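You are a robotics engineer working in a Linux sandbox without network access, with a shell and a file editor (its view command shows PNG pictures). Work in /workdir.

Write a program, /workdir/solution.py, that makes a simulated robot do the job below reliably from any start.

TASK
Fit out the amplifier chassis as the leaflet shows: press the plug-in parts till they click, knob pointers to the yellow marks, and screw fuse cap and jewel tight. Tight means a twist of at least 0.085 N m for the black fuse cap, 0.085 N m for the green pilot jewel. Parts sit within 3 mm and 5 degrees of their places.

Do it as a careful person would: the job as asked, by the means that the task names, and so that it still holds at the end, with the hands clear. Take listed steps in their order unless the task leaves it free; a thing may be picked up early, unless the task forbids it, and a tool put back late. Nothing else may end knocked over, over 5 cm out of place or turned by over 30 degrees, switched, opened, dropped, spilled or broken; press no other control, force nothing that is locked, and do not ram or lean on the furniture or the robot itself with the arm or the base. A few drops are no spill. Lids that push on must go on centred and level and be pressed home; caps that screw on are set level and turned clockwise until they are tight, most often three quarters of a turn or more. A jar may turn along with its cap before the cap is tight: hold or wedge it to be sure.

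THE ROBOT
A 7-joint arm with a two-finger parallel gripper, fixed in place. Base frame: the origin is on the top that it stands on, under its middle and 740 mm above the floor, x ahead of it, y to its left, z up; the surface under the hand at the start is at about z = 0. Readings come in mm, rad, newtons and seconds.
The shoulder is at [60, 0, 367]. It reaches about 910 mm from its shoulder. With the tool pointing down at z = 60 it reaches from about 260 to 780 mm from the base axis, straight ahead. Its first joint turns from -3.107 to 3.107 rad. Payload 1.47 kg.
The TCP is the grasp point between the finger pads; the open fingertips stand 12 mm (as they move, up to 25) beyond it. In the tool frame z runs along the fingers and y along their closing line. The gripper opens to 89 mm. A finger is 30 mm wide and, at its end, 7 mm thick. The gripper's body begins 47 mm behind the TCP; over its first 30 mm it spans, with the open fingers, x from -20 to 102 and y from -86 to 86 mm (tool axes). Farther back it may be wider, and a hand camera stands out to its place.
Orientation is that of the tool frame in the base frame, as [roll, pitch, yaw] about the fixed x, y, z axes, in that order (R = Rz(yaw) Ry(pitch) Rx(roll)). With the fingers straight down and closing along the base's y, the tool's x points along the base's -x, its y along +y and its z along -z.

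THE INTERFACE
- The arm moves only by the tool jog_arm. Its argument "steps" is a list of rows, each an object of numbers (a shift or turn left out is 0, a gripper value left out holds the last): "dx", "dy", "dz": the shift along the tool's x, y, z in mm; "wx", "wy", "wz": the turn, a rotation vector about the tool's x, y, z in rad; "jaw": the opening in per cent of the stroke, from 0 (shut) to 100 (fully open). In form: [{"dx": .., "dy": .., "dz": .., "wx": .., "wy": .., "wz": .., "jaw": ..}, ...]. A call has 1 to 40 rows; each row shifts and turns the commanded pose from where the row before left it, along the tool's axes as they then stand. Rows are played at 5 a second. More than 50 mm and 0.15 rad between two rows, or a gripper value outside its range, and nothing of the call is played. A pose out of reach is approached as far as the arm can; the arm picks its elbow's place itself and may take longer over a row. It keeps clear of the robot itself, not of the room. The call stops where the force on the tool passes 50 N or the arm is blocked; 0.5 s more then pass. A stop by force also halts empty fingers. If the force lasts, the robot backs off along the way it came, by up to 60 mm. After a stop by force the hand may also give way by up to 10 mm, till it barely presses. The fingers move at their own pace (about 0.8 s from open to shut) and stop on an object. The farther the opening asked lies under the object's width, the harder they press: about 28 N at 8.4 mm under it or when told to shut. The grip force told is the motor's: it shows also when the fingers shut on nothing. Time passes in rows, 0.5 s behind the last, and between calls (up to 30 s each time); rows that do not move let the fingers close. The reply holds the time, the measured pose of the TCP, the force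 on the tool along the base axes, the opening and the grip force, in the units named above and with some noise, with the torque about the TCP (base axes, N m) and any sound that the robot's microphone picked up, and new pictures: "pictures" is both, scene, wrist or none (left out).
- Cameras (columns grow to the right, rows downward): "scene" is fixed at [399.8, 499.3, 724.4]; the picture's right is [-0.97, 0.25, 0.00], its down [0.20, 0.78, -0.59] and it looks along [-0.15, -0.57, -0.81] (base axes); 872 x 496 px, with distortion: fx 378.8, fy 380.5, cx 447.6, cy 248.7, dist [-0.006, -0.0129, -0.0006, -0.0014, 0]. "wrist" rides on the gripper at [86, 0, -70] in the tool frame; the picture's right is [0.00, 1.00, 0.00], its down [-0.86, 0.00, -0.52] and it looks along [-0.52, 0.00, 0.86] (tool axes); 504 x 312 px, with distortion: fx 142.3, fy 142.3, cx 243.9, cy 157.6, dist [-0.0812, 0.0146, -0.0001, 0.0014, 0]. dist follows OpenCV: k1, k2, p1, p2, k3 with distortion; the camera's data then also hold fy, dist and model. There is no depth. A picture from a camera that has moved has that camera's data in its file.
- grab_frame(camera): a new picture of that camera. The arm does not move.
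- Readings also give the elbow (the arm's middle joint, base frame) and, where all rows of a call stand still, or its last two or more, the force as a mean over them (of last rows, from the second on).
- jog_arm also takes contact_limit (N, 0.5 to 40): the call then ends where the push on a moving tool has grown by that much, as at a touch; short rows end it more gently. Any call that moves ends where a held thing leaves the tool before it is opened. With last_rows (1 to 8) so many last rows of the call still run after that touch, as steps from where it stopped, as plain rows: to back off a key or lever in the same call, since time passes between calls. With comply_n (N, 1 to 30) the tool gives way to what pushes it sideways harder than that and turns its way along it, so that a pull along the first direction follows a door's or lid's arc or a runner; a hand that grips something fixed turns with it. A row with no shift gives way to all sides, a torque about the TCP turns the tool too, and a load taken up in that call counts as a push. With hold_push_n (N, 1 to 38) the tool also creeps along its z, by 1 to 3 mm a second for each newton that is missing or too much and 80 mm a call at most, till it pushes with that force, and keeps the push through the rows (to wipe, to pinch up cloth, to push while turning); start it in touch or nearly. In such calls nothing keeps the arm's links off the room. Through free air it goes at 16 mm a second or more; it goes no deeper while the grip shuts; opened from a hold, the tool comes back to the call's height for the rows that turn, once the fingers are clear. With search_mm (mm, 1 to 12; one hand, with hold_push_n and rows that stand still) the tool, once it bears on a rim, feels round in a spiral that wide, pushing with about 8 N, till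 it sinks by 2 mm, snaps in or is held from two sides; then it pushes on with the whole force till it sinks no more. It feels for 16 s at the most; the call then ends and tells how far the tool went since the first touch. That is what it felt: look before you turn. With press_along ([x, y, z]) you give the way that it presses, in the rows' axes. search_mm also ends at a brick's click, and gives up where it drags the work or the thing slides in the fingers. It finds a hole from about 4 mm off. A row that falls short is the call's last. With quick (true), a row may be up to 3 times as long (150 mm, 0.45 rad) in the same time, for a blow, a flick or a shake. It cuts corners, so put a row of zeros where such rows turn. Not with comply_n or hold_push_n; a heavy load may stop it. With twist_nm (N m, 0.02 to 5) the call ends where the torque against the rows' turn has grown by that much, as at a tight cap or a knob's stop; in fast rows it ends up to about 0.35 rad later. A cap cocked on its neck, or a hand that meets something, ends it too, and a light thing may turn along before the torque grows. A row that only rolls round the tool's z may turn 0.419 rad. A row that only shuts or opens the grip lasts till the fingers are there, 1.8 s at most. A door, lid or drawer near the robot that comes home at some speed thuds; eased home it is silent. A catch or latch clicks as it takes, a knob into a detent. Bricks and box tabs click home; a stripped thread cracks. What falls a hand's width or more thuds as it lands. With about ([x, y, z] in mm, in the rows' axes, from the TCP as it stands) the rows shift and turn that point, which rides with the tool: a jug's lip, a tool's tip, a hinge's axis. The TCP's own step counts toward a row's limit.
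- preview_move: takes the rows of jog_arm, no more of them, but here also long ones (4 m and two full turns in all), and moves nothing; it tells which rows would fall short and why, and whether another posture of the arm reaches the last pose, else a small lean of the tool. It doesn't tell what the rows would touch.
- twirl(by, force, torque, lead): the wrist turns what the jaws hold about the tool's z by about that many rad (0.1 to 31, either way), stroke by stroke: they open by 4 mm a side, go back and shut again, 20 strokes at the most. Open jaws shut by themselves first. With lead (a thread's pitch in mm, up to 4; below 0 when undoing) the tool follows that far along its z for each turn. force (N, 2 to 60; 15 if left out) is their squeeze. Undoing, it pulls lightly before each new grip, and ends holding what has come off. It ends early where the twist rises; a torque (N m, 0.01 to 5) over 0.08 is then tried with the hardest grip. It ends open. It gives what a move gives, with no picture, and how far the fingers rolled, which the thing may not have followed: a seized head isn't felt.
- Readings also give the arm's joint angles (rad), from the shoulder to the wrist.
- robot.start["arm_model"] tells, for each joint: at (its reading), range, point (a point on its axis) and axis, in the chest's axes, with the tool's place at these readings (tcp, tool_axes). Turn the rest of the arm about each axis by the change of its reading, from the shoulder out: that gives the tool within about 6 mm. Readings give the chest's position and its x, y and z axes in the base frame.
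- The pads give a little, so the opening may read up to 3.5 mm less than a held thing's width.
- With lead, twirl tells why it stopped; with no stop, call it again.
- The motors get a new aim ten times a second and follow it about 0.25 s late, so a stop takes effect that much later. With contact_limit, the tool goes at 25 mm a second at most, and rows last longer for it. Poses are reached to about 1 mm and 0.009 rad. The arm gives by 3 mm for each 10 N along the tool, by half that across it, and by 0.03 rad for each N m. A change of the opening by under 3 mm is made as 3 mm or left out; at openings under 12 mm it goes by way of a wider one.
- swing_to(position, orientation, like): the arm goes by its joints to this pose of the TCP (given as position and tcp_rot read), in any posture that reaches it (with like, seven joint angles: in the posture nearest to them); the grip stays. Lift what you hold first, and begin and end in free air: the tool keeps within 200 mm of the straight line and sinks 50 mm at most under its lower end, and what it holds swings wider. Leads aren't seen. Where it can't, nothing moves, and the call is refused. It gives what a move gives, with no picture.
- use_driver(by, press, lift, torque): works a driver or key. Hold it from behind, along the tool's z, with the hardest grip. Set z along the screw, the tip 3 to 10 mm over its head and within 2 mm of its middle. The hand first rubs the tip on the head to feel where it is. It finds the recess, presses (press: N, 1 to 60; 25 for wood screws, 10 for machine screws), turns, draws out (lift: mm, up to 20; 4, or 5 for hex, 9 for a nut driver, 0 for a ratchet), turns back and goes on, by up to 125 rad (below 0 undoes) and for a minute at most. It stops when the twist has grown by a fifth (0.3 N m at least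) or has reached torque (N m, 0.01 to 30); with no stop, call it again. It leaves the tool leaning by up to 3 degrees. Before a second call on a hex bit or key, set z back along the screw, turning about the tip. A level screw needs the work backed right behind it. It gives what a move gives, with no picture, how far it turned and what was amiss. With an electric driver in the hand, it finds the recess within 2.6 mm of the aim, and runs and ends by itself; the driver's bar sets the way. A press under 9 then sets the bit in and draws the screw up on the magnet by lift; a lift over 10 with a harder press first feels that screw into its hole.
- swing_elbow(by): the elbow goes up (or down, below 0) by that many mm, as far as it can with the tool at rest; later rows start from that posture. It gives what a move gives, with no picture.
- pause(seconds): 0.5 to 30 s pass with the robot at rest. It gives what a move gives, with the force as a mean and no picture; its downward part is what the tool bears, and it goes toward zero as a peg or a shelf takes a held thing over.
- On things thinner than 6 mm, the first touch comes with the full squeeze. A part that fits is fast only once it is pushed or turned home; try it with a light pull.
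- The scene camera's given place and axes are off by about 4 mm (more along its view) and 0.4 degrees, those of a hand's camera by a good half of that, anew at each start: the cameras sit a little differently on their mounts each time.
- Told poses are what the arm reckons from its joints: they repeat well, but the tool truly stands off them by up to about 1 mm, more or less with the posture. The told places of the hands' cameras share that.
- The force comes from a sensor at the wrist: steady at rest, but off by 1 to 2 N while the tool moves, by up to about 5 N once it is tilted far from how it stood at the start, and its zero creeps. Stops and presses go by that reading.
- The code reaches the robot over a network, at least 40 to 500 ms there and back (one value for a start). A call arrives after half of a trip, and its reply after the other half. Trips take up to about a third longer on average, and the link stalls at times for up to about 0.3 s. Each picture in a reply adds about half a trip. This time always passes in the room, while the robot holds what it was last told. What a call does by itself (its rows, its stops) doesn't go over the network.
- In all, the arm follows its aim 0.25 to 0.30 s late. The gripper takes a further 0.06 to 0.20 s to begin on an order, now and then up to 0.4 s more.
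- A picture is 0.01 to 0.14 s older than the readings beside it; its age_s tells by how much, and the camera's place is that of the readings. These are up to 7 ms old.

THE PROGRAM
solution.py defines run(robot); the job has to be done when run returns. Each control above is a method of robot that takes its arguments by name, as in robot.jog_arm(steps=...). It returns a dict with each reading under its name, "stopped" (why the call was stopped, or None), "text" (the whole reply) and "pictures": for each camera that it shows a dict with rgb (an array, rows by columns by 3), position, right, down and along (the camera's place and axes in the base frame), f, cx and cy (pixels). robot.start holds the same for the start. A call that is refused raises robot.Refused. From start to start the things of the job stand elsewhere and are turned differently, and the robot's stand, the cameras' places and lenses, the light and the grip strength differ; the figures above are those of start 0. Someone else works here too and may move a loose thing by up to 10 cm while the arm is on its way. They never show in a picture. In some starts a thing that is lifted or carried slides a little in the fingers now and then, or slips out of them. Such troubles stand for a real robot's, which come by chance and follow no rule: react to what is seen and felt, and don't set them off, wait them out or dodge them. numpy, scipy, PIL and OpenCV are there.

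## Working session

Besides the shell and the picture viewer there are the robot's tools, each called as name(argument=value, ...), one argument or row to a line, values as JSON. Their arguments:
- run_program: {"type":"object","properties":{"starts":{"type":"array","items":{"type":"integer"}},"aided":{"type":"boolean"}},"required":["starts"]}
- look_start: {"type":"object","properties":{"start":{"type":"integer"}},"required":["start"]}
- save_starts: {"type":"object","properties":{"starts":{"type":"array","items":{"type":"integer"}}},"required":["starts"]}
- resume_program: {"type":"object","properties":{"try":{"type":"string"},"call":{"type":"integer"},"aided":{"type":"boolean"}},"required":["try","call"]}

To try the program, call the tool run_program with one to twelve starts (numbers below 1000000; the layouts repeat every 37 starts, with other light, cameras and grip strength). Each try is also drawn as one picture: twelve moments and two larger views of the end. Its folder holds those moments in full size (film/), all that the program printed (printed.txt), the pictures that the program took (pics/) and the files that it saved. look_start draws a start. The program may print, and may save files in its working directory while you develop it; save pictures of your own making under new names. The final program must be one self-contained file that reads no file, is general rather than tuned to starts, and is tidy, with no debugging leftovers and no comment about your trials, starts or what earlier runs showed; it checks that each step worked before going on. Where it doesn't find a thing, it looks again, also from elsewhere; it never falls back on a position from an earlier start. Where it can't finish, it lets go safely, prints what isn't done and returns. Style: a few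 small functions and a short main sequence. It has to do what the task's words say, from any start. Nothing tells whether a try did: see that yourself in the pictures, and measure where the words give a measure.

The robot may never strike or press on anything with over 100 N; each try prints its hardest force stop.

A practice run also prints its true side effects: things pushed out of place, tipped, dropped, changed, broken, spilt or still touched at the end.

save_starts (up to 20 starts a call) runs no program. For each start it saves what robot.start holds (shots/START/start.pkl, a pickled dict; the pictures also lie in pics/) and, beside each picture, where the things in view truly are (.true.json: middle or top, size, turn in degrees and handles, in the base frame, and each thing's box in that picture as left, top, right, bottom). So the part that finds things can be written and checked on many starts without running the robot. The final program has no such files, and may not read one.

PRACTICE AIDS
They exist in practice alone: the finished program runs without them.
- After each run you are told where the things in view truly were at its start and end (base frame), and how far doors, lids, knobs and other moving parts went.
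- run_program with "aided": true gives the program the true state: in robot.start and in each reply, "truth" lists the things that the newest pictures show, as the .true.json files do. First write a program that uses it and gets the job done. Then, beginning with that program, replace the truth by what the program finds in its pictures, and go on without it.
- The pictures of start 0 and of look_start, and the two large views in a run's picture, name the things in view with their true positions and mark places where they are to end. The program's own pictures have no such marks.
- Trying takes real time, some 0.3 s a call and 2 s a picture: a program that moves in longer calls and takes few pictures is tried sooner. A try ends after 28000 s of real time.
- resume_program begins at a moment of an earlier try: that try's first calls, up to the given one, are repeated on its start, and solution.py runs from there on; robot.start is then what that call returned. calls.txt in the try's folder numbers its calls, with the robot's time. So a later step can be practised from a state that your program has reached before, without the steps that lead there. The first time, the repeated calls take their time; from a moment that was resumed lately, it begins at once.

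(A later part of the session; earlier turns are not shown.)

```bash
cd /workdir && cat src/a_geom.py src/b_arm.py
```

```text
import base64
import functools
import io
import itertools
import lzma
from types import SimpleNamespace

import cv2
import numpy as np
from numpy.lib.stride_tricks import sliding_window_view
from scipy.optimize import least_squares
from scipy.spatial.transform import Rotation
from scipy.special import softmax

# ---------------------------------------------------------------- geometry

UP, SKEW = np.array([0.0, 0.0, 1.0]), np.array([0.61, 0.53, 0.59])
CHANCE = np.random.default_rng(0)


def vec(*values):
    return np.array(values, float)


def norm(v):
    return np.sqrt(dot(v, v))


def dot(a, b):
    return np.einsum("...i,...i->...", a, b)


def unit(v):
    return v / np.maximum(norm(v), 1e-9)[..., None]


def wrap(angle):
    return (angle + np.pi) % (2 * np.pi) - np.pi


def heading(angle):
    """The level unit vector at this angle from the base's x."""
    return np.stack([np.cos(angle), np.sin(angle), np.zeros(np.shape(angle))], -1)


def turn(axis, angle):
    """Rotation matrices about x, y or z (axis 0, 1 or 2)."""
    j, k = (axis + 1) % 3, (axis + 2) % 3
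    R = np.zeros(np.shape(angle) + (3, 3))
    R[..., axis, axis] = 1
    R[..., j, j] = R[..., k, k] = np.cos(angle)
    R[..., k, j], R[..., j, k] = np.sin(angle), -np.sin(angle)
    return R


def frame(z, x):
    """Rotation matrices with this z axis and an x axis as near as can be to x."""
    z = unit(z)
    x = unit(x - z * dot(x, z)[..., None])
    return np.stack(np.broadcast_arrays(x, np.cross(z, x), z), -1)


def rotvec(R):
    return Rotation.from_matrix(R).as_rotvec()


def rotation(v):
    return Rotation.from_rotvec(v).as_matrix()


def angle_between(a, b):
    return np.arctan2(norm(np.cross(a, b)), dot(a, b))


def grid(*axes):
    """All combinations of the values, one column for each axis."""
    return np.stack(np.meshgrid(*axes, indexing="ij"), -1).reshape(-1, len(axes)).astype(float)


def climb(score, starts, spread, rounds=10, tries=24):
    """Moves each row of starts to where score is highest nearby. Gives the rows and their scores."""
    x, rng = starts, np.random.default_rng(0)
    for shrink in np.geomspace(1, 0.08, rounds):
        steps = shrink * spread * rng.normal(size=(len(x), tries // 2, x.shape[1]))
        trials = x[:, None] + np.concatenate([steps, -steps, 0 * steps[:, :1]], 1)
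        scores = score(trials)
        best = np.take_along_axis(trials, np.argsort(-scores)[:, :4, None], 1)
        x = vec(0.5, 0.25, 0.15, 0.1) @ best
    return x, score(x[:, None])[:, 0]


class Place:
    """A level frame on the table."""

    def __init__(self, x, y, yaw):
        self.pose, self.R = vec(x, y, yaw), turn(2, yaw)

    def at(self, *local):
        return self.put(vec(*local))

    def put(self, points):
        return vec(*self.pose[:2], 0) + points @ self.R.T

    def take(self, points):
        return (points - vec(*self.pose[:2], 0)) @ self.R

    def box(self, centre, half):
        return Box(self.at(*centre), half, self.R)


class Box:
    def __init__(self, centre, half, R=np.eye(3)):
        self.centre, self.half, self.R = np.asarray(centre, float), np.asarray(half, float), R

    def distance(self, points):
        d = np.abs((points - self.centre) @ self.R) - self.half
        return norm(np.maximum(d, 0)) + np.minimum(d.max(-1), 0)

    def hull(self):
        return self.centre + (grid(*[np.linspace(-1, 1, 9)] * 3) * self.half) @ self.R.T


class Cylinder:
    def __init__(self, foot, axis, length, radius):
        self.centre, self.axis = foot + axis * length / 2, axis
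        self.half = vec(radius, length / 2)

    def distance(self, points):
        offset = points - self.centre
        along = offset @ self.axis
        a = np.sqrt(np.maximum(dot(offset, offset) - along ** 2, 0)) - self.half[0]
        b = np.abs(along) - self.half[1]
        return np.hypot(np.maximum(a, 0), np.maximum(b, 0)) + np.minimum(np.maximum(a, b), 0)

    def hull(self):
        rim = self.half[0] * heading(np.arange(16) * np.pi / 8) @ frame(self.axis, SKEW).T
        return self.centre + np.concatenate([rim - self.half[1] * self.axis, rim + self.half[1] * self.axis])


def clearance(balls, solids, far=40.0):
    """Least gap between sets of balls (..., n, [x, y, z, radius]) and the solids."""
    points, radii = balls[..., :3].reshape(-1, *balls.shape[-2:-1], 3), balls[..., 3].reshape(-1, balls.shape[-2])
    gap = np.full(radii.shape[0], float(far))
    low, high, reach = points.min(0, initial=1e4), points.max(0, initial=-1e4), radii.max(0, initial=0) + far
    for solid in solids:
        near = norm(np.clip(solid.centre, low, high) - solid.centre) < norm(solid.half) + reach
        if near.any():
            gap = np.minimum(gap, (solid.distance(points[:, near]) - radii[:, near]).min(-1))
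    return gap.reshape(balls.shape[:-2])


def carried(balls, p, R):
    """Balls given in a frame, placed at the poses (p, R) of that frame."""
    points = p[..., None, :] + balls[:, :3] @ np.swapaxes(R, -1, -2)
    return np.concatenate([points, np.broadcast_to(balls[:, 3:], points.shape[:-1] + (1,))], -1)


# ---------------------------------------------------------------- the robot's shape and motion

SHOULDER = vec(60, 0, 367)
UPPER_ARM, FOREARM, WRIST = vec(52.5, 0, 293), vec(-77.5, 0, 342.5), vec(-76, 0, 247)
STAND = [Box((5, 40, 85), (135, 170, 15)), Cylinder(vec(0, 0, 0), UP, 70, 110),
         Cylinder(vec(60, 0, 100), UP, 12, 64), Cylinder(vec(60, 0, 100), UP, 190, 48)]
TABLE = Box((0, 0, -50), (2000, 2000, 50))
POSTS = [Cylinder(vec(-100, 170, 100), UP, 900, 35), Cylinder(vec(60, 0, 100), UP, 190, 62)]
JOINT_GIVE, TOOL_GIVE = 1e-6 * vec(0.7, 1.2, 1.5, 1.1, 1.0, 0.9, 1.2), 0.26  # rad for each N mm, mm for each N
FULL_OPENING = 88.9
NOTHING = np.zeros((0, 4))
PAD_WIDTH, PAD_LENGTH = 30.0, 37.0


def fingertip(opening):
    """How far the fingertips stand beyond the TCP."""
    return np.sqrt(55.0 ** 2 - (opening / 2 - 9) ** 2) - 30


@functools.cache
def hand_balls(opening):
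    """The gripper and its camera as balls in the tool frame."""
    y, z = opening / 2, fingertip(opening)
    finger = [grid(np.linspace(-11.5, 11.5, 5), [y + 3.5], z - 3.5 - vec(0, 6, 13, 21, 29, 37), [3.5]),
              grid([-4, 4], [y + 9.5], [z - 12], [4.5]), grid([-3, 3], [y + 12], [z - 21], [6]),
              grid([0], [y + 13], [z - 31], [9]), grid([-8, 8], [y + 11], [z - 47], [8]),
              grid([0], [y + 19], [z - 44], [9]), grid([0], [y + 26], [z - 59], [9]),
              grid([0], [0.75 * y + 46], [-40 - 0.72 * y], [11])]
    body = [grid([-7, 6, 19], np.linspace(-41, 41, 5), [-61], [13]), grid([3, 13], [-31, 0, 31], [-84], [23]),
            grid([-7, 13], [-31, 0, 31], [-106], [23]), grid([0], [-12, 12], [-135, -160], [40]),
            grid([-46], [-12, 12], [-97, -113], [16]), grid([93], [0], [-85], [20]),
            grid([66], [0], [-104], [12]), grid([0], [0], [-200, -240], [48])]
    finger = np.concatenate(finger)
    return np.concatenate([finger, finger * (1, -1, 1, 1)] + body)


def hand_clearance(opening, p, R, solids, far=40.0):
    """The gap between the hand and the solids at each of many poses."""
    return np.concatenate([clearance(carried(hand_balls(opening), p[i:i + 400], R[i:i + 400]), solids, far)
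                           for i in range(0, len(p) + 1, 400)])


def forward(q):
    """The tool's pose, and the arm's links as balls, at joint angles q."""
    R3 = turn(2, q[..., 0]) @ turn(1, q[..., 1]) @ turn(2, q[..., 2])
    R4 = R3 @ turn(1, q[..., 3])
    R6 = R4 @ turn(2, q[..., 4]) @ turn(1, q[..., 5])
    elbow = SHOULDER + R3 @ UPPER_ARM
    wrist = elbow + R4 @ FOREARM
    links = [carried(grid([0], [0], [-100], [62]), elbow, R3), carried(grid([0], [-45, 45], [0], [58]), elbow, R3),
             carried(grid([0], [0], [-260, -180, -100], [52]), wrist, R4),
             carried(grid([0], [-40, 40], [0], [50]), wrist, R6)]
    return wrist + R6 @ WRIST, R6 @ turn(2, q[..., 6] + np.pi), np.concatenate(links, -2)


def bearing(p):
    """The way in which points lie from the shoulder, as an angle from the base's x."""
    return np.arctan2(p[..., 1], p[..., 0] - SHOULDER[0])


def postures(p, R, limits, q7=np.linspace(-2.95, 2.95, 60)):
    """All joint angles that give this tool pose without winding the arm up, over a range of angles of the last joint."""
    R6 = R @ turn(2, -q7 - np.pi)
    span = p - R6 @ WRIST - SHOULDER
    d, l1, l2 = norm(span), norm(UPPER_ARM), norm(FOREARM)
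    sx, sz = dot(span, R6[..., 0]), dot(span, R6[..., 2])
    with np.errstate(invalid="ignore"):
        q4 = np.arccos((d * d - l1 * l1 - l2 * l2) / (2 * l1 * l2))
        q4 += np.arctan2(UPPER_ARM[0], UPPER_ARM[2]) - np.arctan2(FOREARM[0], FOREARM[2])
        span4 = FOREARM + turn(1, -q4) @ UPPER_ARM
        spread = np.arccos(span4[:, 2] / np.hypot(sx, sz))
    found = []
    for side in (1, -1):
        q6 = wrap(-np.arctan2(sx, sz) - side * spread)
        R5 = R6 @ turn(1, -q6)
        q5 = wrap(np.arctan2(0, span4[:, 0]) - np.arctan2(dot(span, R5[..., 1]), dot(span, R5[..., 0])))
        R3 = R5 @ turn(2, -q5) @ turn(1, -q4)
        q1, q3 = np.arctan2(R3[:, 1, 2], R3[:, 0, 2]), np.arctan2(R3[:, 2, 1], -R3[:, 2, 0])
        q2 = np.arccos(np.clip(R3[:, 2, 2], -1, 1))
        found += [np.stack([q1, q2, q3, q4, q5, q6, q7], 1),
                  np.stack([wrap(q1 + np.pi), -q2, wrap(q3 + np.pi), q4, q5, q6, q7], 1)]
    q = np.concatenate(found)
    winding = np.abs(q[:, 0] + q[:, 2] - bearing(p))
    return q[((q > limits[0] + 0.06) & (q < limits[1] - 0.06)).all(1) & (winding < 2.5)]


def jacobian(q):
    """How the tool's place (in units of 300 mm) and turn follow from the joints."""
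    p, R, _ = forward(np.concatenate([q[..., None, :], q[..., None, :] + 1e-4 * np.eye(7)], -2))
    W = R[..., 1:, :, :] @ np.swapaxes(R[..., :1, :, :], -1, -2)
    spin = np.stack([W[..., 2, 1], W[..., 0, 2], W[..., 1, 0]], -1)
    return np.swapaxes(np.concatenate([(p[..., 1:, :] - p[..., :1, :]) / 300, spin], -1), -1, -2) / 1e-4


def row(shift, spin):
    return dict(zip(("dx", "dy", "dz", "wx", "wy", "wz"), map(float, [*shift, *spin])))


class Trouble(Exception):
    """A step did not go as planned."""


class Arm:
    def __init__(self, robot):
        self.robot = robot
        self.limits = np.array(robot.start["arm_model"]["range"]).T
        self.load, self.bias, self.barred = NOTHING, np.zeros(6), []
        self.clicked = self.bumped = False
        self.note(robot.start)

    def note(self, reply):
        self.reply, self.q = reply, vec(*reply["joint angles"])
        self.p, self.R = vec(*reply["position"]), Rotation.from_euler("xyz", reply["tcp_rot"]).as_matrix()
        self.opening, self.wrench = reply["opening"], np.r_[reply["contact_force"], reply["ft_torque"]]
        self.force, self.torque = np.split(self.wrench - self.bias, 2)
        self.clicked |= "snap" in reply.get("heard", "")
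        self.bumped |= "passed its limit" in (reply["stopped"] or "")
        if "out of reach" in reply.get("text", ""):
            self.barred.append((self.p, self.R))
        return reply

    def jog(self, rows, **options):
        return self.note(self.robot.jog_arm(steps=rows, **options))

    def line(self, p, R=None, step=30.0, rest=0, **options):
        """Moves the tool straight to a pose, by step mm a row, and rests there for some rows."""
        R = self.R if R is None else R
        spin = rotvec(self.R.T @ R)
        n = int(np.clip(np.ceil(max(norm(p - self.p) / step, norm(spin) / 0.12)), 1, 40 - rest))
        rows = [row((p - self.p) / n @ self.R @ rotation(spin * i / n), spin / n) for i in range(n)]
        return self.jog(rows + [{}] * rest, **options)

    def go(self, p, R=None, step=30.0, tolerance=2, **options):
        """Moves the tool straight to a pose in free air and checks that it got there."""
        for _ in range(2):
            if self.line(p, R, step, rest=1, **options)["stopped"]:
                raise Trouble(f"the arm {self.reply['stopped']}")
            if norm(self.p - p) < tolerance:
                return
        raise Trouble("the arm fell short")

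    def bear(self, force, p, R):
        """Pushes straight down with about this force while the tool stays over the pose (p, R).
        The joints give under a load, and not only upward, so their aim is set against that."""
        J = jacobian(self.q) * vec(300, 300, 300, 1, 1, 1)[:, None]
        excess = self.force * (UP if force and self.opening < 2.5 else 1) - force * UP
        aim = ((J * JOINT_GIVE) @ J[:3].T + TOOL_GIVE * np.eye(6, 3)) @ excess
        aim += 0.7 * np.r_[(p - self.p) * (1, 1, 0), rotvec(R @ self.R.T)]
        return self.jog([row(aim[:3] @ self.R, aim[3:] @ self.R), {}, {}])

    def pushing(self, force):
        """The options of a call that keeps a downward push."""
        return dict(hold_push_n=force, press_along=(-UP @ self.R).tolist())

    def roll(self, angle, centre, step, rest=0, **options):
        """Turns the tool about the upright through centre, by step rad a row, and rests for some rows."""
        count, pivot = int(np.ceil(abs(angle) / step)), (centre - self.p) * (1, 1, 0) @ self.R
        return self.jog([row(0 * UP, UP @ self.R * angle / count)] * count + [{}] * rest, about=pivot.tolist(), **options)

    def ease(self):
        """Takes a push off."""
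        for _ in range(3):
            if norm(self.force) > 3:
                self.bear(0, self.p, self.R)

    def tare(self):
        """Takes the force and torque that show now, with nothing touched, for zero."""
        self.bias, self.force, self.torque = self.wrench, np.zeros(3), np.zeros(3)

    def twist(self, centre):
        """The torque on the tool about the upright through centre."""
        return self.torque[2] + np.cross(self.p - centre, self.force)[2] / 1000

    def jaws(self, opening):
        return self.jog([{"jaw": float(np.clip(100 * opening / FULL_OPENING, 0, 100))}])

    def body_clearance(self, q, solids, opening):
        """Gaps of the hand with its load, and of the links, to the solids and to the robot itself."""
        p, R, links = forward(q)
        hand = carried(np.concatenate([hand_balls(opening)[::2], hand_balls(opening)[-40:], self.load]), p, R)
        bulge = SHOULDER + (turn(2, q[..., :1]) @ vec(0, 30, -95))
        to_shoulder = (np.minimum(norm(hand[..., :3] - SHOULDER) - 103, norm(hand[..., :3] - bulge) - 124)
                       - hand[..., 3]).min(-1)
        to_forearm = (norm(hand[..., -40:, None, :3] - links[..., None, :5, :3])
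                      - hand[..., -40:, None, 3] - links[..., None, :5, 3]).min((-1, -2))
        own = np.minimum(np.minimum(to_shoulder, to_forearm), clearance(hand, STAND + POSTS))
        return clearance(hand, solids + [TABLE]), np.minimum(clearance(links, solids + STAND + POSTS[:1] + [TABLE]), own + 15)

    def posture_for(self, poses, solids, opening):
        """Joint angles at the first pose from which the arm can run through the others, and their cost."""
        path = [postures(*poses[0], self.limits)]
        if not len(path[0]) or any(norm(p - at) < 40 and norm(R - axes).max() < 0.3
                                   for p, R in poses for at, axes in self.barred):
            return None, np.inf
        cost = np.zeros(len(path[0]))
        for p, R in poses[1:]:
            nearby = postures(p, R, self.limits)
            if not len(nearby):
                return None, np.inf
            jump = norm(path[-1][:, None] - nearby)
            path.append(nearby[jump.argmin(1)])
            cost += jump.min(1) ** 2 + 10 * (jump.min(1) > 1.0)
        path = np.array(path)
        margin = np.minimum(path - self.limits[0], self.limits[1] - path).min((0, 2))
        weakest = np.linalg.svd(jacobian(path), compute_uv=False)[..., -1].min(0)
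        gap = self.body_clearance(path, solids, opening)[1].min(0)
        elbow = forward(path)[2][..., 1:3, 2].mean((0, 2))
        cost += 4 * np.maximum(0.4 - margin, 0) + 20 * np.maximum(0.15 - weakest, 0) + (660 - elbow) / 200
        cost += (40 - gap) / 30 + 10 * (gap < 15)
        cost = np.where(cost < 9, cost + 0.12 * np.abs(path[0] - self.q).sum(1), np.inf)
        return (path[0, cost.argmin()], cost.min()) if cost.min() < np.inf else (None, np.inf)

    def passable(self, a, b, ends, solids):
        """Whether straight moves of the joints from a to b touch nothing and keep the hand downward and near its line.
        Next to the ends of the way the room may be as tight as it is there."""
        t = np.linspace(0, 1, 6 + int(5 * norm(b - a).max(initial=0)))[:, None]
        q = a[:, None] + t * (b - a)[:, None]
        p, R, _ = forward(q)
        upturn = R[..., 2, 2].max(1) - R[:, [0, -1], 2, 2].max(1)
        stray = norm(p - p[:, :1] - t * (p[:, -1:] - p[:, :1])).max(1)
        sink = p[:, [0, -1], 2].min(1) - p[..., 2].min(1)
        free = (stray < 170) & (sink < 40) & (upturn < 0.25) & (R[..., 2, 2].max(1) < -0.1)
        free &= (np.abs(bearing(p)).max(1) < 2.6) & (p[..., 2].max(1) < 650)
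        if free.any():
            hand, links = self.body_clearance(q[free], solids, self.opening)
            hand_room, link_room = (gap.min() - 1 for gap in self.body_clearance(ends, solids, self.opening))
            away = 40 * norm(q[free, :, None] - ends).min(-1)
            free[free] = ((hand > np.minimum(25, np.clip(hand_room, 0, 9) + away)) & (links > min(link_room, 25))).all(1)
        return free

    def route(self, goal, solids):
        """Joint waypoints to the goal along which nothing is touched; none if there is no such way.
        Trees of free moves grow from both ends until they meet."""
        ends = np.array([self.q, goal])
        trees, fresh = [[[self.q]], [[goal]]], [[self.q]]
        for count, spread in enumerate(np.geomspace(0.15, 1.6, 40)):
            tree = trees[1 - count % 2]
            tips, new = (np.reshape([way[-1] for way in ways], (-1, 7)) for ways in (tree, fresh))
            nearest = norm(new[:, None] - tips).argmin(1)
            joined = [fresh[i] + tree[nearest[i]][::-1] for i in np.flatnonzero(self.passable(new, tips[nearest], ends, solids))]
            if joined:
                way = np.array(min(joined, key=lambda way: norm(np.diff(way, axis=0)).sum()))
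                return self.shortened(way[::-1] if count % 2 else way, solids)
            aims = self.q + CHANCE.random((60, 1)) * (goal - self.q) + spread * CHANCE.normal(size=(60, 7))
            aims = np.clip(aims, *(self.limits + [[0.1], [-0.1]]))
            nearest = norm(aims[:, None] - tips).argmin(1)
            steps = aims - tips[nearest]
            aims = tips[nearest] + unit(steps) * np.minimum(norm(steps), CHANCE.uniform(0.3, 1.5, 60))[:, None]
            fresh = [tree[nearest[i]] + [aims[i]] for i in np.flatnonzero(self.passable(tips[nearest], aims, ends, solids))]
            tree += fresh
        return []

    def shortened(self, way, solids):
        """The waypoints after the first that a way can't do without."""
        kept = [0]
        while (i := kept[-1]) < len(way) - 1:
            free = self.passable(way[i] + 0 * way[i + 1:], way[i + 1:], way[[0, -1]], solids)
            kept.append(i + 1 + np.flatnonzero(free).max(initial=0))
        return list(way[kept[1:]])

    def leg(self, q, splits=3):
        """Goes straight by the joints to a posture, in pieces if it is refused as a whole. Tells whether it did."""
        p, R, _ = forward(q)
        try:
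            self.note(self.robot.swing_to(position=p.tolist(), like=q.tolist(),
                                          orientation=Rotation.from_matrix(R).as_euler("xyz").tolist()))
        except self.robot.Refused:
            return splits > 0 and self.leg((self.q + q) / 2, splits - 1) and self.leg(q, splits - 1)
        if self.reply["stopped"]:
            raise Trouble(f"the arm {self.reply['stopped']}")
        return True

    def retreat(self):
        """Lifts the hand out of close quarters, to where it is easily turned."""
        outward = (self.p - SHOULDER) * (1, 1, 0)
        self.line(self.p + 60 * UP, step=15, contact_limit=10)
        self.line(vec(*self.p[:2], 340) + unit(outward) * (np.clip(norm(outward), 330, 600) - norm(outward)))

    def swing(self, goal, solids):
        """Goes to a posture, round the solids. Tells whether it did."""
        for _ in range(3):
            way = self.route(goal, solids)
            if way and all(map(self.leg, way)):
                return True
            if self.p[2] < 320:
                self.retreat()
            elif not way:
                break
        return False
```

```bash
cd /workdir && cat src/c_view.py src/d_chassis.py src/e_parts.py src/f_bench.py
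```

```text
# ---------------------------------------------------------------- pictures

DECK_TOP, BLOCK_FACE, PRINT, CLOTH, FIRST_KIND = range(1, 6)


def network(rgb, channels, layers, outputs, weights):
    """Runs a small convolutional network over a picture; its outputs are maps. The layers are
    b: a residual block, d: down to half the size, u: up again. The weights are signed bytes, packed."""
    stream = io.BytesIO(lzma.decompress(base64.b85decode("".join(weights.split()))))

    def take(*shape):
        return np.frombuffer(stream.read(np.prod(shape)), np.int8).reshape(shape) / np.float32(48)

    tones = np.log((np.pad(rgb, ((1, 1), (1, 1), (0, 0)), "edge") + np.float32(8)) / 128)
    tones = tones @ np.float32([[-1.2, 4.8, 0], [-0.4, -8.4, 1.5], [1.6, 3.6, 0]]) + np.float32([1.2, 0, 0])
    x = np.tensordot(sliding_window_view(tones, (4, 4), (0, 1))[::2, ::2], take(3, 4, 4, channels), 3) + take(channels)
    skipped = []
    for layer in layers:
        if layer == "d":
            skipped.append(x)
            x = cv2.resize(x, None, fx=0.5, fy=0.5)
        elif layer == "u":
            x = (cv2.resize(x, None, fx=2, fy=2) + skipped.pop()) / 2
        else:
            hidden = np.maximum(np.tensordot(x, take(channels, channels), 1) + take(channels), 0)
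            x = x + cv2.merge([cv2.filter2D(plane, -1, take(3, 3), borderType=cv2.BORDER_CONSTANT)
                               for plane in cv2.split(hidden)])
    return np.tensordot(x, take(channels, outputs), 1) + take(outputs)


class View:
    """A picture with its camera. mount corrects the camera's given place and axes."""

    def __init__(self, picture, mount=np.zeros(6)):
        self.rgb = picture["rgb"].astype(np.uint8)
        self.told_p = vec(*picture["position"])
        self.told_R = Rotation.from_matrix(vec(picture["right"], picture["down"], picture["along"]).T).as_matrix()
        self.f, self.middle = vec(picture["f"], picture.get("fy", picture["f"])), vec(picture["cx"], picture["cy"])
        self.dist, self.size = vec(*picture["dist"]), vec(*self.rgb.shape[1::-1])
        self.clear = np.ones(self.rgb.shape[:2], np.uint8)
        self.remount(mount)
        self.read()

    def read(self):
        """Notes, as bytes, the chance of each class at each pixel, and the lead of each kind of part over them."""
        height, width = self.clear.shape
        maps = network(np.pad(self.rgb, ((0, -height % 16), (0, -width % 16), (0, 0)), "edge"), **CLASS_NET)
        chances = np.moveaxis(softmax(cv2.resize(maps, None, fx=2, fy=2)[:height, :width], -1), -1, 0).copy()
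        self.classes = np.uint8(255 * chances[:FIRST_KIND])
        leads = np.arctanh(0.9 * (chances[FIRST_KIND:] - chances[:FIRST_KIND].sum(0)))
        self.evidence = dict(zip(KINDS, np.uint8(128.5 + 86 * leads)))

    def remount(self, mount):
        self.mount, self.p, self.R = mount, self.told_p + self.told_R @ mount[:3], self.told_R @ rotation(mount[3:])

    def project(self, points):
        """Columns and rows of points; points outside the field of view land outside the picture."""
        local = (points - self.p.astype(points.dtype)) @ self.R.astype(points.dtype)
        depth = np.maximum(local[..., 2], 1e-3)
        x, y = local[..., 0] / depth, local[..., 1] / depth
        k1, k2, p1, p2, k3, fx, fy, cx, cy = np.r_[self.dist, self.f, self.middle].tolist()
        r2 = np.minimum(x * x + y * y, 1.3 * float(norm(self.size / 2 / self.f)) ** 2)
        gain = 1 + r2 * (k1 + r2 * (k2 + r2 * k3)) + 2 * (p1 * np.clip(y, -3, 3) + p2 * np.clip(x, -3, 3))
        return np.stack([(x * gain + p2 * r2) * fx + cx, (y * gain + p1 * r2) * fy + cy], -1)

    def pick(self, image, points):
        """Values of an image of this picture's size where the points show, zero outside it."""
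        return sample(image, self.project(points))

    def outline(self, points, grow=0):
        """A mask of the pixels that the hull of the points covers, grown by some pixels."""
        mask = np.zeros_like(self.clear)
        ahead = points[unit(points - self.p) @ self.R[:, 2] > 0.15]
        if len(ahead) > 2:
            corners = cv2.convexHull(np.round(self.project(ahead)).astype(np.int32))
            cv2.fillConvexPoly(mask, corners, 1)
            if grow:
                cv2.polylines(mask, [corners], True, 1, 2 * grow)
        return mask > 0

    def hide(self, balls):
        """Marks what these balls cover as not to be trusted."""
        for ball in balls[(balls[:, :3] - self.p) @ self.R[:, 2] > balls[:, 3]]:
            sight = frame(ball[:3] - self.p, self.R[:, 0])
            self.clear[self.outline(ball[:3] + (ball[3] + 2) * heading(np.arange(12) * np.pi / 6) @ sight.T)] = 0


def sample(image, pixels):
    flat = np.clip(pixels, -9, 9999).astype(np.float32).reshape(-1, 2)
    rows = np.concatenate([flat, np.zeros((1024 - len(flat) % 1024, 2), np.float32)]).reshape(-1, 1024, 2)
    values = cv2.remap(image, rows, None, cv2.INTER_LINEAR)
    return values.reshape((-1,) + image.shape[2:])[:len(flat)].reshape(pixels.shape[:-1] + image.shape[2:])


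def disc(radius):
    return cv2.getStructuringElement(cv2.MORPH_ELLIPSE, (2 * radius + 1,) * 2)


def sheet(xs, ys, z):
    """A level sheet of points, x growing to the right and y downward."""
    return np.stack(np.broadcast_arrays(xs, ys[:, None], z), -1)


def overhead(views, label, points):
    """The chance of a class at the points, the nearest views counting most."""
    total, weights = 0, 1e-12
    for view in views:
        pixels = view.project(points.astype(np.float32))
        weight = sample(view.clear, pixels) * (200 / norm(points - view.p)) ** 6
        total, weights = total + weight * sample(view.classes[label], pixels), weights + weight
    return np.float32(total / weights / 255)

# ---------------------------------------------------------------- the chassis

DECK = 52.0
PREAMPS = [(-155, -2), (-100, -2), (-45, -2)]
OUTPUTS, RECTIFIER = [(-68, 65), (-3, 65)], (64, 65)
CLAMPS, LINK = [(22, -4), (87, -4)], (152, -10)
SHAFTS, PILOT, FUSE = [(-155, -70), (-100, -70), (-45, -70), (10, -70)], (85, -70), (152, -70)


def ring(inner, outer):
    return lambda x, y: np.abs(np.hypot(x, y) - (inner + outer) / 2) < (outer - inner) / 2, outer + 3, outer + 3


def word(width):
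    return lambda x, y: (np.abs(x) < width / 2) & (np.abs(y) < 2.25), width / 2 + 3, 5.25


ARROW = lambda x, y: (y < 3) & (np.abs(x) < (y + 6) / 2), 7.5, 7.5
MARKS = ([(vec(x, y, DECK + 7.3), ring(6.5, 13)) for x, y in PREAMPS]
         + [(vec(x, y, DECK + 12.6), ring(10, 17.5)) for x, y in OUTPUTS]
         + [(vec(x, y, DECK + 14), ring(15.7, 18.5)) for x, y in CLAMPS]
         + [(vec(x, y + 22.05, DECK), ARROW) for x, y in SHAFTS]
         + [(vec(x - 0.55, y - below, DECK), word(width)) for (x, y), below, width in zip(
             PREAMPS + OUTPUTS + [RECTIFIER, LINK] + SHAFTS + [PILOT, FUSE],
             [22.9] * 3 + [24.95] * 3 + [21.3] + [21.05] * 6, (27, 27, 27, 26, 26, 31, 14, 17, 19, 28, 29, 18, 17))])


def rough_chassis(views):
    """The chassis' place from pictures taken high above it, or None. Its back is toward the leaflet."""
    cells = sheet(np.arange(-500, 900, 4.0), np.arange(-800, 800, 4.0), DECK)
    deck = cv2.morphologyEx(np.uint8(overhead(views, DECK_TOP, cells) > 0.5), cv2.MORPH_OPEN, disc(2))
    deck = cv2.morphologyEx(cv2.morphologyEx(deck, cv2.MORPH_CLOSE, disc(3)), cv2.MORPH_OPEN, disc(4))
    count, labels, stats, _ = cv2.connectedComponentsWithStats(deck)
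    if count < 2:
        return None
    middle, size, angle = cv2.minAreaRect(np.float32(cells[labels == 1 + stats[1:, 4].argmax(), :2]))
    if np.abs(np.sort(size) - (200, 380)).max() > 35:
        return None
    places = [Place(*middle, np.radians(angle + 90 * (size[1] > size[0]) + flip)) for flip in (0, 180)]
    behind = grid(np.arange(-200, 200, 20), np.arange(230, 330, 20), [DECK])
    return max(places, key=lambda place: overhead(views, PRINT, place.put(behind)).mean())


def sight_mark(view, place, mark, reach):
    """The pixel at which a mark shows within reach mm of where it is expected, or None."""
    (centre, (inside, half_x, half_y)), n = mark, int(2 * reach)
    xs, ys = (np.arange(-int(2 * half) - n, int(2 * half) + n + 1) / 2 for half in (half_x, half_y))
    pixels = view.project(place.put(centre + sheet(xs, ys, 0)))
    blur = 0.8 / min(norm(pixels[0, 1] - pixels[0, 0]), norm(pixels[1, 0] - pixels[0, 0]))
    if blur > 3.6 or sample(view.clear, pixels[n:-n, n:-n]).min() < 1:
        return None
    pattern = cv2.GaussianBlur(inside(*np.meshgrid(xs, ys)).astype(np.float32), (0, 0), blur)[n:-n, n:-n]
    match = cv2.matchTemplate(sample(view.rgb[..., 0].astype(np.float32), pixels), pattern, cv2.TM_CCOEFF_NORMED)
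    row, column = np.unravel_index(match.argmax(), match.shape)
    if not (0 < row < 2 * n and 0 < column < 2 * n and match.max() > 0.78):
        return None
    peak = [i - n + (a - c) / (a - 2 * b + c) / 2
            for i, (a, b, c) in ((column, match[row, column - 1:column + 2]), (row, match[row - 1:row + 2, column]))]
    return view.project(place.put(centre + vec(*peak, 0) / 2))


def fit_chassis(views, place, reaches=(4, 2.5), calibrate=False):
    """The chassis' place from its marks, with the camera's mount if asked, and the number of marks that agree."""
    guess, mount, start = place.pose, views[0].mount, place.pose
    for reach in reaches:
        sights = [[(mark[0], pixel) for mark in MARKS
                   if (pixel := sight_mark(view, Place(*guess), mark, reach)) is not None] for view in views]
        if sum(map(len, sights)) < 3:
            return place, 0

        def misses(x):
            for view in views:
                view.remount(x[3:] if calibrate else mount)
            miss = [view.project(Place(*x[:3]).put(np.array([s[0] for s in seen]))) - [s[1] for s in seen]
                    for view, seen in zip(views, sights) if seen]
            return np.r_[(x[:3] - start) * (0.01, 0.01, 3), x[3:] * vec(0.1, 0.1, 0.1, 50, 50, 50)[:len(x) - 3],
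                         np.concatenate(miss).ravel()]

        fit = least_squares(misses, np.r_[guess, views[0].mount] if calibrate else guess, loss="cauchy", f_scale=0.5,
                            x_scale="jac")
        guess, miss = fit.x[:3], misses(fit.x)[len(fit.x):].reshape(-1, 2)
    return Place(*guess), int((norm(miss) < 0.8).sum())

# ---------------------------------------------------------------- the parts


class Kind:
    """A round part. profile gives its radius at some heights over its foot; grip is the height down to which the
    fingers reach when it is fitted, tilt that of its axis when it lies, sunk its depth in a block's hole,
    and rise how far it is lifted to clear its socket."""

    def __init__(self, name, profile, grip, tilt=90, sunk=0, rise=42):
        self.name, self.grip, self.tilt, self.sunk, self.rise = name, grip, np.radians(tilt), sunk, rise
        self.corners = vec((0, 0), *profile, (profile[-1][0], 0))
        self.length, self.radius = self.corners.max(0)
        self.spans = [(a[0], b[0], max(a[1], b[1])) for a, b in zip(self.corners, self.corners[1:]) if b[0] > a[0]]
        heights = np.r_[self.corners[1:-1, 0], np.linspace(0.01, self.length - 0.01, 2 + int(self.length / 14))]
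        radii = np.r_[self.corners[1:-1, 1], np.interp(heights[len(profile):], *self.corners.T)]
        self.skin = (heading(np.arange(12) * np.pi / 6)[:, None] * radii[:, None]
                     + np.outer(heights - self.length / 2, UP)).reshape(-1, 3)

    def drop(self, axes):
        """How far its lowest point lies under its middle."""
        rise = axes[..., 2:]
        return (self.corners[:, 1] * np.sqrt(np.abs(1 - rise ** 2)) - (self.corners[:, 0] - self.length / 2) * rise).max(-1)

    @functools.cache
    def surface(self, count):
        """Points spread over the part as it shows from +x, measured from its middle, and their normals,
        which are as long as the area that they stand for."""
        steps, t = np.diff(self.corners, axis=0), (np.arange(400) + 0.5) / 400
        line, slope = self.corners[:-1, None] + t[:, None] * steps[:, None], unit(steps)
        facing = np.where(np.abs(slope[:, 1]) < 0.15, 0.5, 1)
        area = np.cumsum(2 * np.pi * line[..., 1] * (facing * norm(steps))[:, None] / len(t))
        piece, i = np.divmod(np.searchsorted(area, (np.arange(count) + 0.5) / count * area[-1]), len(t))
        outward = heading(wrap(2.39996 * np.arange(count)) * facing[piece])
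        points = outward * line[piece, i, 1:] + np.outer(line[piece, i, 0] - self.length / 2, UP)
        normals = outward * slope[piece, :1] - np.outer(slope[piece, 1], UP)
        return np.float32(points), np.float32(normals * area[-1] / count)


KINDS = OUTPUT_VALVE, RECTIFIER_VALVE, CAPACITOR, PREAMP_VALVE, CAN, LINK_PLUG, CARTRIDGE, FUSE_CAP, BULB, JEWEL, KNOB = (
    Kind("output valve", [(0, 9.5), (12, 9.5), (12, 16), (36, 16), (78, 15.3), (88, 11), (93, 1)], 55, sunk=12),
    Kind("rectifier valve", [(0, 9.5), (12, 9.5), (12, 16), (36, 16), (45, 14.5), (66, 18.7), (86, 14), (95, 10), (99, 1)],
         54, tilt=86, sunk=12),
    Kind("capacitor", [(0, 15), (62, 15)], 38),
    Kind("preamp valve", [(0, 6), (7, 6), (8, 10.5), (46, 10.5), (53, 7), (59, 1)], 24, sunk=7),
    Kind("screening can", [(0, 14.4), (64, 14.4)], 40, rise=78),
    Kind("link plug", [(0, 6), (7, 6), (7, 12), (25, 12)], 11, sunk=7),
    Kind("fuse", [(0, 3.2), (32, 3.2)], 21.5, sunk=13),
    Kind("fuse cap", [(0, 10.3), (28, 10.3)], 10),
    Kind("pilot bulb", [(0, 4.5), (12, 4.5), (17, 5.4), (22, 4), (24, 1)], 14, sunk=12),
    Kind("jewel", [(0, 12.4), (17, 12.4), (22, 11), (27, 7), (29, 1)], 6),
    Kind("knob", [(0, 14), (3, 14), (3, 11.3), (19, 10.5)], 6, tilt=99))


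class Part:
    def __init__(self, kind, middle, axis=UP):
        self.kind, self.middle, self.axis, self.sureness = kind, middle, axis, 1.0

    def at(self, height):
        return self.middle + np.multiply.outer(height - self.kind.length / 2, self.axis)

    def solids(self):
        return [Cylinder(self.at(low), self.axis, high - low, radius) for low, high, radius in self.kind.spans]

    def hull(self):
        return self.middle + self.kind.skin @ frame(self.axis, SKEW).T

    def balls(self):
        radius = min(self.kind.radius, self.kind.length / 2)
        return np.c_[self.at(np.linspace(radius, self.kind.length - radius, 5)), np.full(5, self.kind.radius)]


# In the leaflet's order: the kind, its sockets, the height of its foot when it is home and that under which
# it has entered, and the push that it is given in the fingers.
LEAFLET = [(OUTPUT_VALVE, OUTPUTS, 53.5, 60.5, 26), (RECTIFIER_VALVE, [RECTIFIER], 53.5, 60.5, 26),
           (CAPACITOR, CLAMPS, 51.6, 61, 12), (PREAMP_VALVE, PREAMPS, 52.4, 58.2, 26), (CAN, PREAMPS, 51.1, 55.5, 8),
           (LINK_PLUG, [LINK], 52.5, 57.8, 26), (CARTRIDGE, [FUSE], 51.5, 57, 0), (FUSE_CAP, [FUSE], 61.0, 66.5, 0),
           (BULB, [PILOT], 52.1, 59, 26), (JEWEL, [PILOT], 56.8, 62.5, 0), (KNOB, SHAFTS, 54.1, 63, 0)]

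# ---------------------------------------------------------------- the bench round the chassis

BLOCK_TOP, BLOCK_HALF = 18.0, vec(85, 125)
HOLES = [[(PREAMP_VALVE, x, 28, 7.5) for x in (-57, 0, 57)],
         [(OUTPUT_VALVE, -57, 92, 11), (OUTPUT_VALVE, 0, 92, 11), (RECTIFIER_VALVE, 57, 92, 11),
          (LINK_PLUG, -57, -33, 7.5), (CARTRIDGE, -57, -93, 4), (BULB, 0, -93, 5.3)]]


class Heap:
    """A crumpled cloth, given by a mask of its footprint over a grid of 4 mm from corner."""

    def __init__(self, mask, place, corner):
        self.place, self.corner = place, corner
        self.map = 4 * (cv2.distanceTransform(1 - mask, cv2.DIST_L2, 5) - cv2.distanceTransform(mask, cv2.DIST_L2, 5))
        cells = place.put(np.c_[12 * np.argwhere(mask[::3, ::3])[:, ::-1] + corner, np.full(mask[::3, ::3].sum(), 18)])
        self.balls = np.c_[cells, np.full(len(cells), 9)]
        self.centre, self.half = cells.mean(0), np.ptp(cells, axis=0) * 0.7 + 80 * UP

    def distance(self, points):
        cells = np.clip((self.place.take(points)[..., :2] - self.corner) / 4, 0, vec(*self.map.shape[::-1]) - 1)
        return np.maximum(sample(self.map, cells) + np.maximum(points[..., 2] - 30, 0) / 2, points[..., 2] - 105)


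def fit_border(image, axes, corner, start, half, edges):
    """The place of a rectangle that is lighter than its surroundings in a map with 2 mm cells from corner.
    edges are the outward directions of its sides, each as often as it counts."""
    t = np.linspace(-0.97, 0.97, 40)[:, None]
    rim = np.concatenate([(edge + t * vec(-edge[1], edge[0])) * half for edge in vec(*edges)])
    outward = np.repeat(vec(*edges), len(t), 0)

    def contrast(poses, reach):
        R = turn(2, poses[..., 2])[..., :2, :2]
        values = [sample(image, (poses[..., None, :2] + (rim + k * outward) @ np.swapaxes(R, -1, -2) - corner) / 2)
                  for k in np.linspace(-reach, reach, 6)]
        return np.tanh(sum(values[:3]) - sum(values[3:])).mean(-1)

    poses = vec(*start, 0) + grid([-20, 20], [-60, -20, 20, 60], [0])
    for reach in (25, 8, 3):
        poses, scores = climb(lambda x: contrast(x, reach), poses, vec(0.6, 0.6, 0.003) * reach)
    if scores.max() < 0.15:
        raise Trouble("the things round the chassis can't be made out")
    x, y, yaw = poses[scores.argmax()]
    return Place(*axes.at(x, y, 0)[:2], axes.pose[2] + yaw)


def leaflet_solids(front):
    """The tent-shaped leaflet whose front edge lies along the x of this place."""
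    lean = turn(0, np.radians(-29))
    return [Box(front.put(lean @ vec(0, 6, 152)), (218, 8, 155), front.R @ lean), front.box((0, 150, 55), (218, 88, 55))]


class Bench:
    """What stands on the table besides the parts: the chassis, two blocks, the leaflet and cloths."""

    def __init__(self, views, chassis):
        self.chassis, corner = chassis, vec(-680, -300)
        points = chassis.put(sheet(np.arange(corner[0], 680, 2), np.arange(corner[1], 460, 2), BLOCK_TOP))
        faces = overhead(views, BLOCK_FACE, points)
        self.blocks = [fit_border(faces, chassis, corner, (x, 20), BLOCK_HALF, [(1, 0), (-1, 0), (0, 1), (0, -1)])
                       for x in (-310, 310)]
        front = fit_border(overhead(views, PRINT, points), chassis, corner, (0, 195), vec(216, 8), [(1, 0), (-1, 0)] + [(0, -1)] * 6)
        self.leaflet = leaflet_solids(Place(*front.at(0, -17, 0)[:2], front.pose[2]))
        self.body = [chassis.box((0, 0, DECK / 2), (190, 100, DECK / 2)), chassis.box((-151, 65, 74), (28, 29, 24)),
                     chassis.box((148, 65, 77), (35, 31, 25))]
        points = points[::2, ::2]
        apart = clearance(np.dstack([points, 0 * points[..., 0]])[..., None, :], self.leaflet + self.body + STAND) > 5
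        mask = cv2.morphologyEx(np.uint8(apart & (overhead(views, CLOTH, points) > 0.3)), cv2.MORPH_OPEN, disc(2))
        count, labels, stats, _ = cv2.connectedComponentsWithStats(mask)
        self.cloths = [Heap(cv2.morphologyEx(cv2.dilate(np.uint8(labels == i), disc(2)), cv2.MORPH_CLOSE, disc(8)), chassis, corner)
                       for i in range(1, count) if stats[i, 4] > 400]
        self.slabs = [block.box((0, 0, BLOCK_TOP / 2), (*BLOCK_HALF, BLOCK_TOP / 2)) for block in self.blocks]
        self.holes = [(kind, block.at(x, y, BLOCK_TOP), radius)
                      for block, holes in zip(self.blocks, HOLES) for kind, x, y, radius in holes]
        self.holes += [(kind, chassis.at(*socket, home + 1.5 + kind.sunk), 0) for kind, sockets, home, *_ in LEAFLET for socket in sockets]
        self.sockets = [Cylinder(chassis.at(x, y, DECK), UP, height, radius) for places, height, radius in (
            (PREAMPS + [LINK], 8, 13), (OUTPUTS + [RECTIFIER], 13, 18), (CLAMPS, 14, 19), (SHAFTS, 17, 5),
            ([PILOT], 11, 11), ([FUSE], 18, 9)) for x, y in places]
        self.solids = self.body + self.slabs + self.leaflet + self.cloths
        self.ground = np.zeros((1000, 1000), np.float32)
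        for solid in self.slabs + self.body + self.sockets:
            rim = solid.hull() - 1.5 * np.sign((solid.hull() - solid.centre) @ chassis.R) @ chassis.R.T
            corners = cv2.convexHull(np.int32(8 * (rim[:, :2] + 1000)))
            cv2.fillConvexPoly(self.ground, corners, solid.hull()[:, 2].max(), cv2.LINE_8, 4)

    def level(self, points):
        """The height of what lies under the points: table, block or chassis."""
        return sample(self.ground, (points[..., :2] + 1000) / 2)

    def headroom(self, view):
        """For each pixel, 255 less the height under which the bench's fittings or the hand hide things."""
        image = np.full_like(view.clear, 255)
        for solid in sorted(self.slabs + self.body + self.sockets, key=lambda solid: solid.hull()[:, 2].max()):
            hull = solid.hull()
            image[view.outline(hull[hull[:, 2] > hull[:, 2].max() - 0.1])] = 255 - hull[:, 2].max()
        return image * view.clear

    def free_spots(self, near, solids):
        """Places on the table with room for a part and the hand, the best first."""
        spots = self.chassis.put(grid(np.arange(-500, 501, 20), np.arange(-190, 171, 20), [0]))
        room = clearance(np.c_[spots + 10 * UP, np.zeros(len(spots))][:, None], solids + STAND, 90)
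        merit = room - 0.04 * norm(spots - near) - 0.2 * np.abs(norm(spots - SHOULDER * (1, 1, 0)) - 480)
        return spots[room > 52][thinned(spots[room > 52], merit[room > 52], 50, 8)]
```

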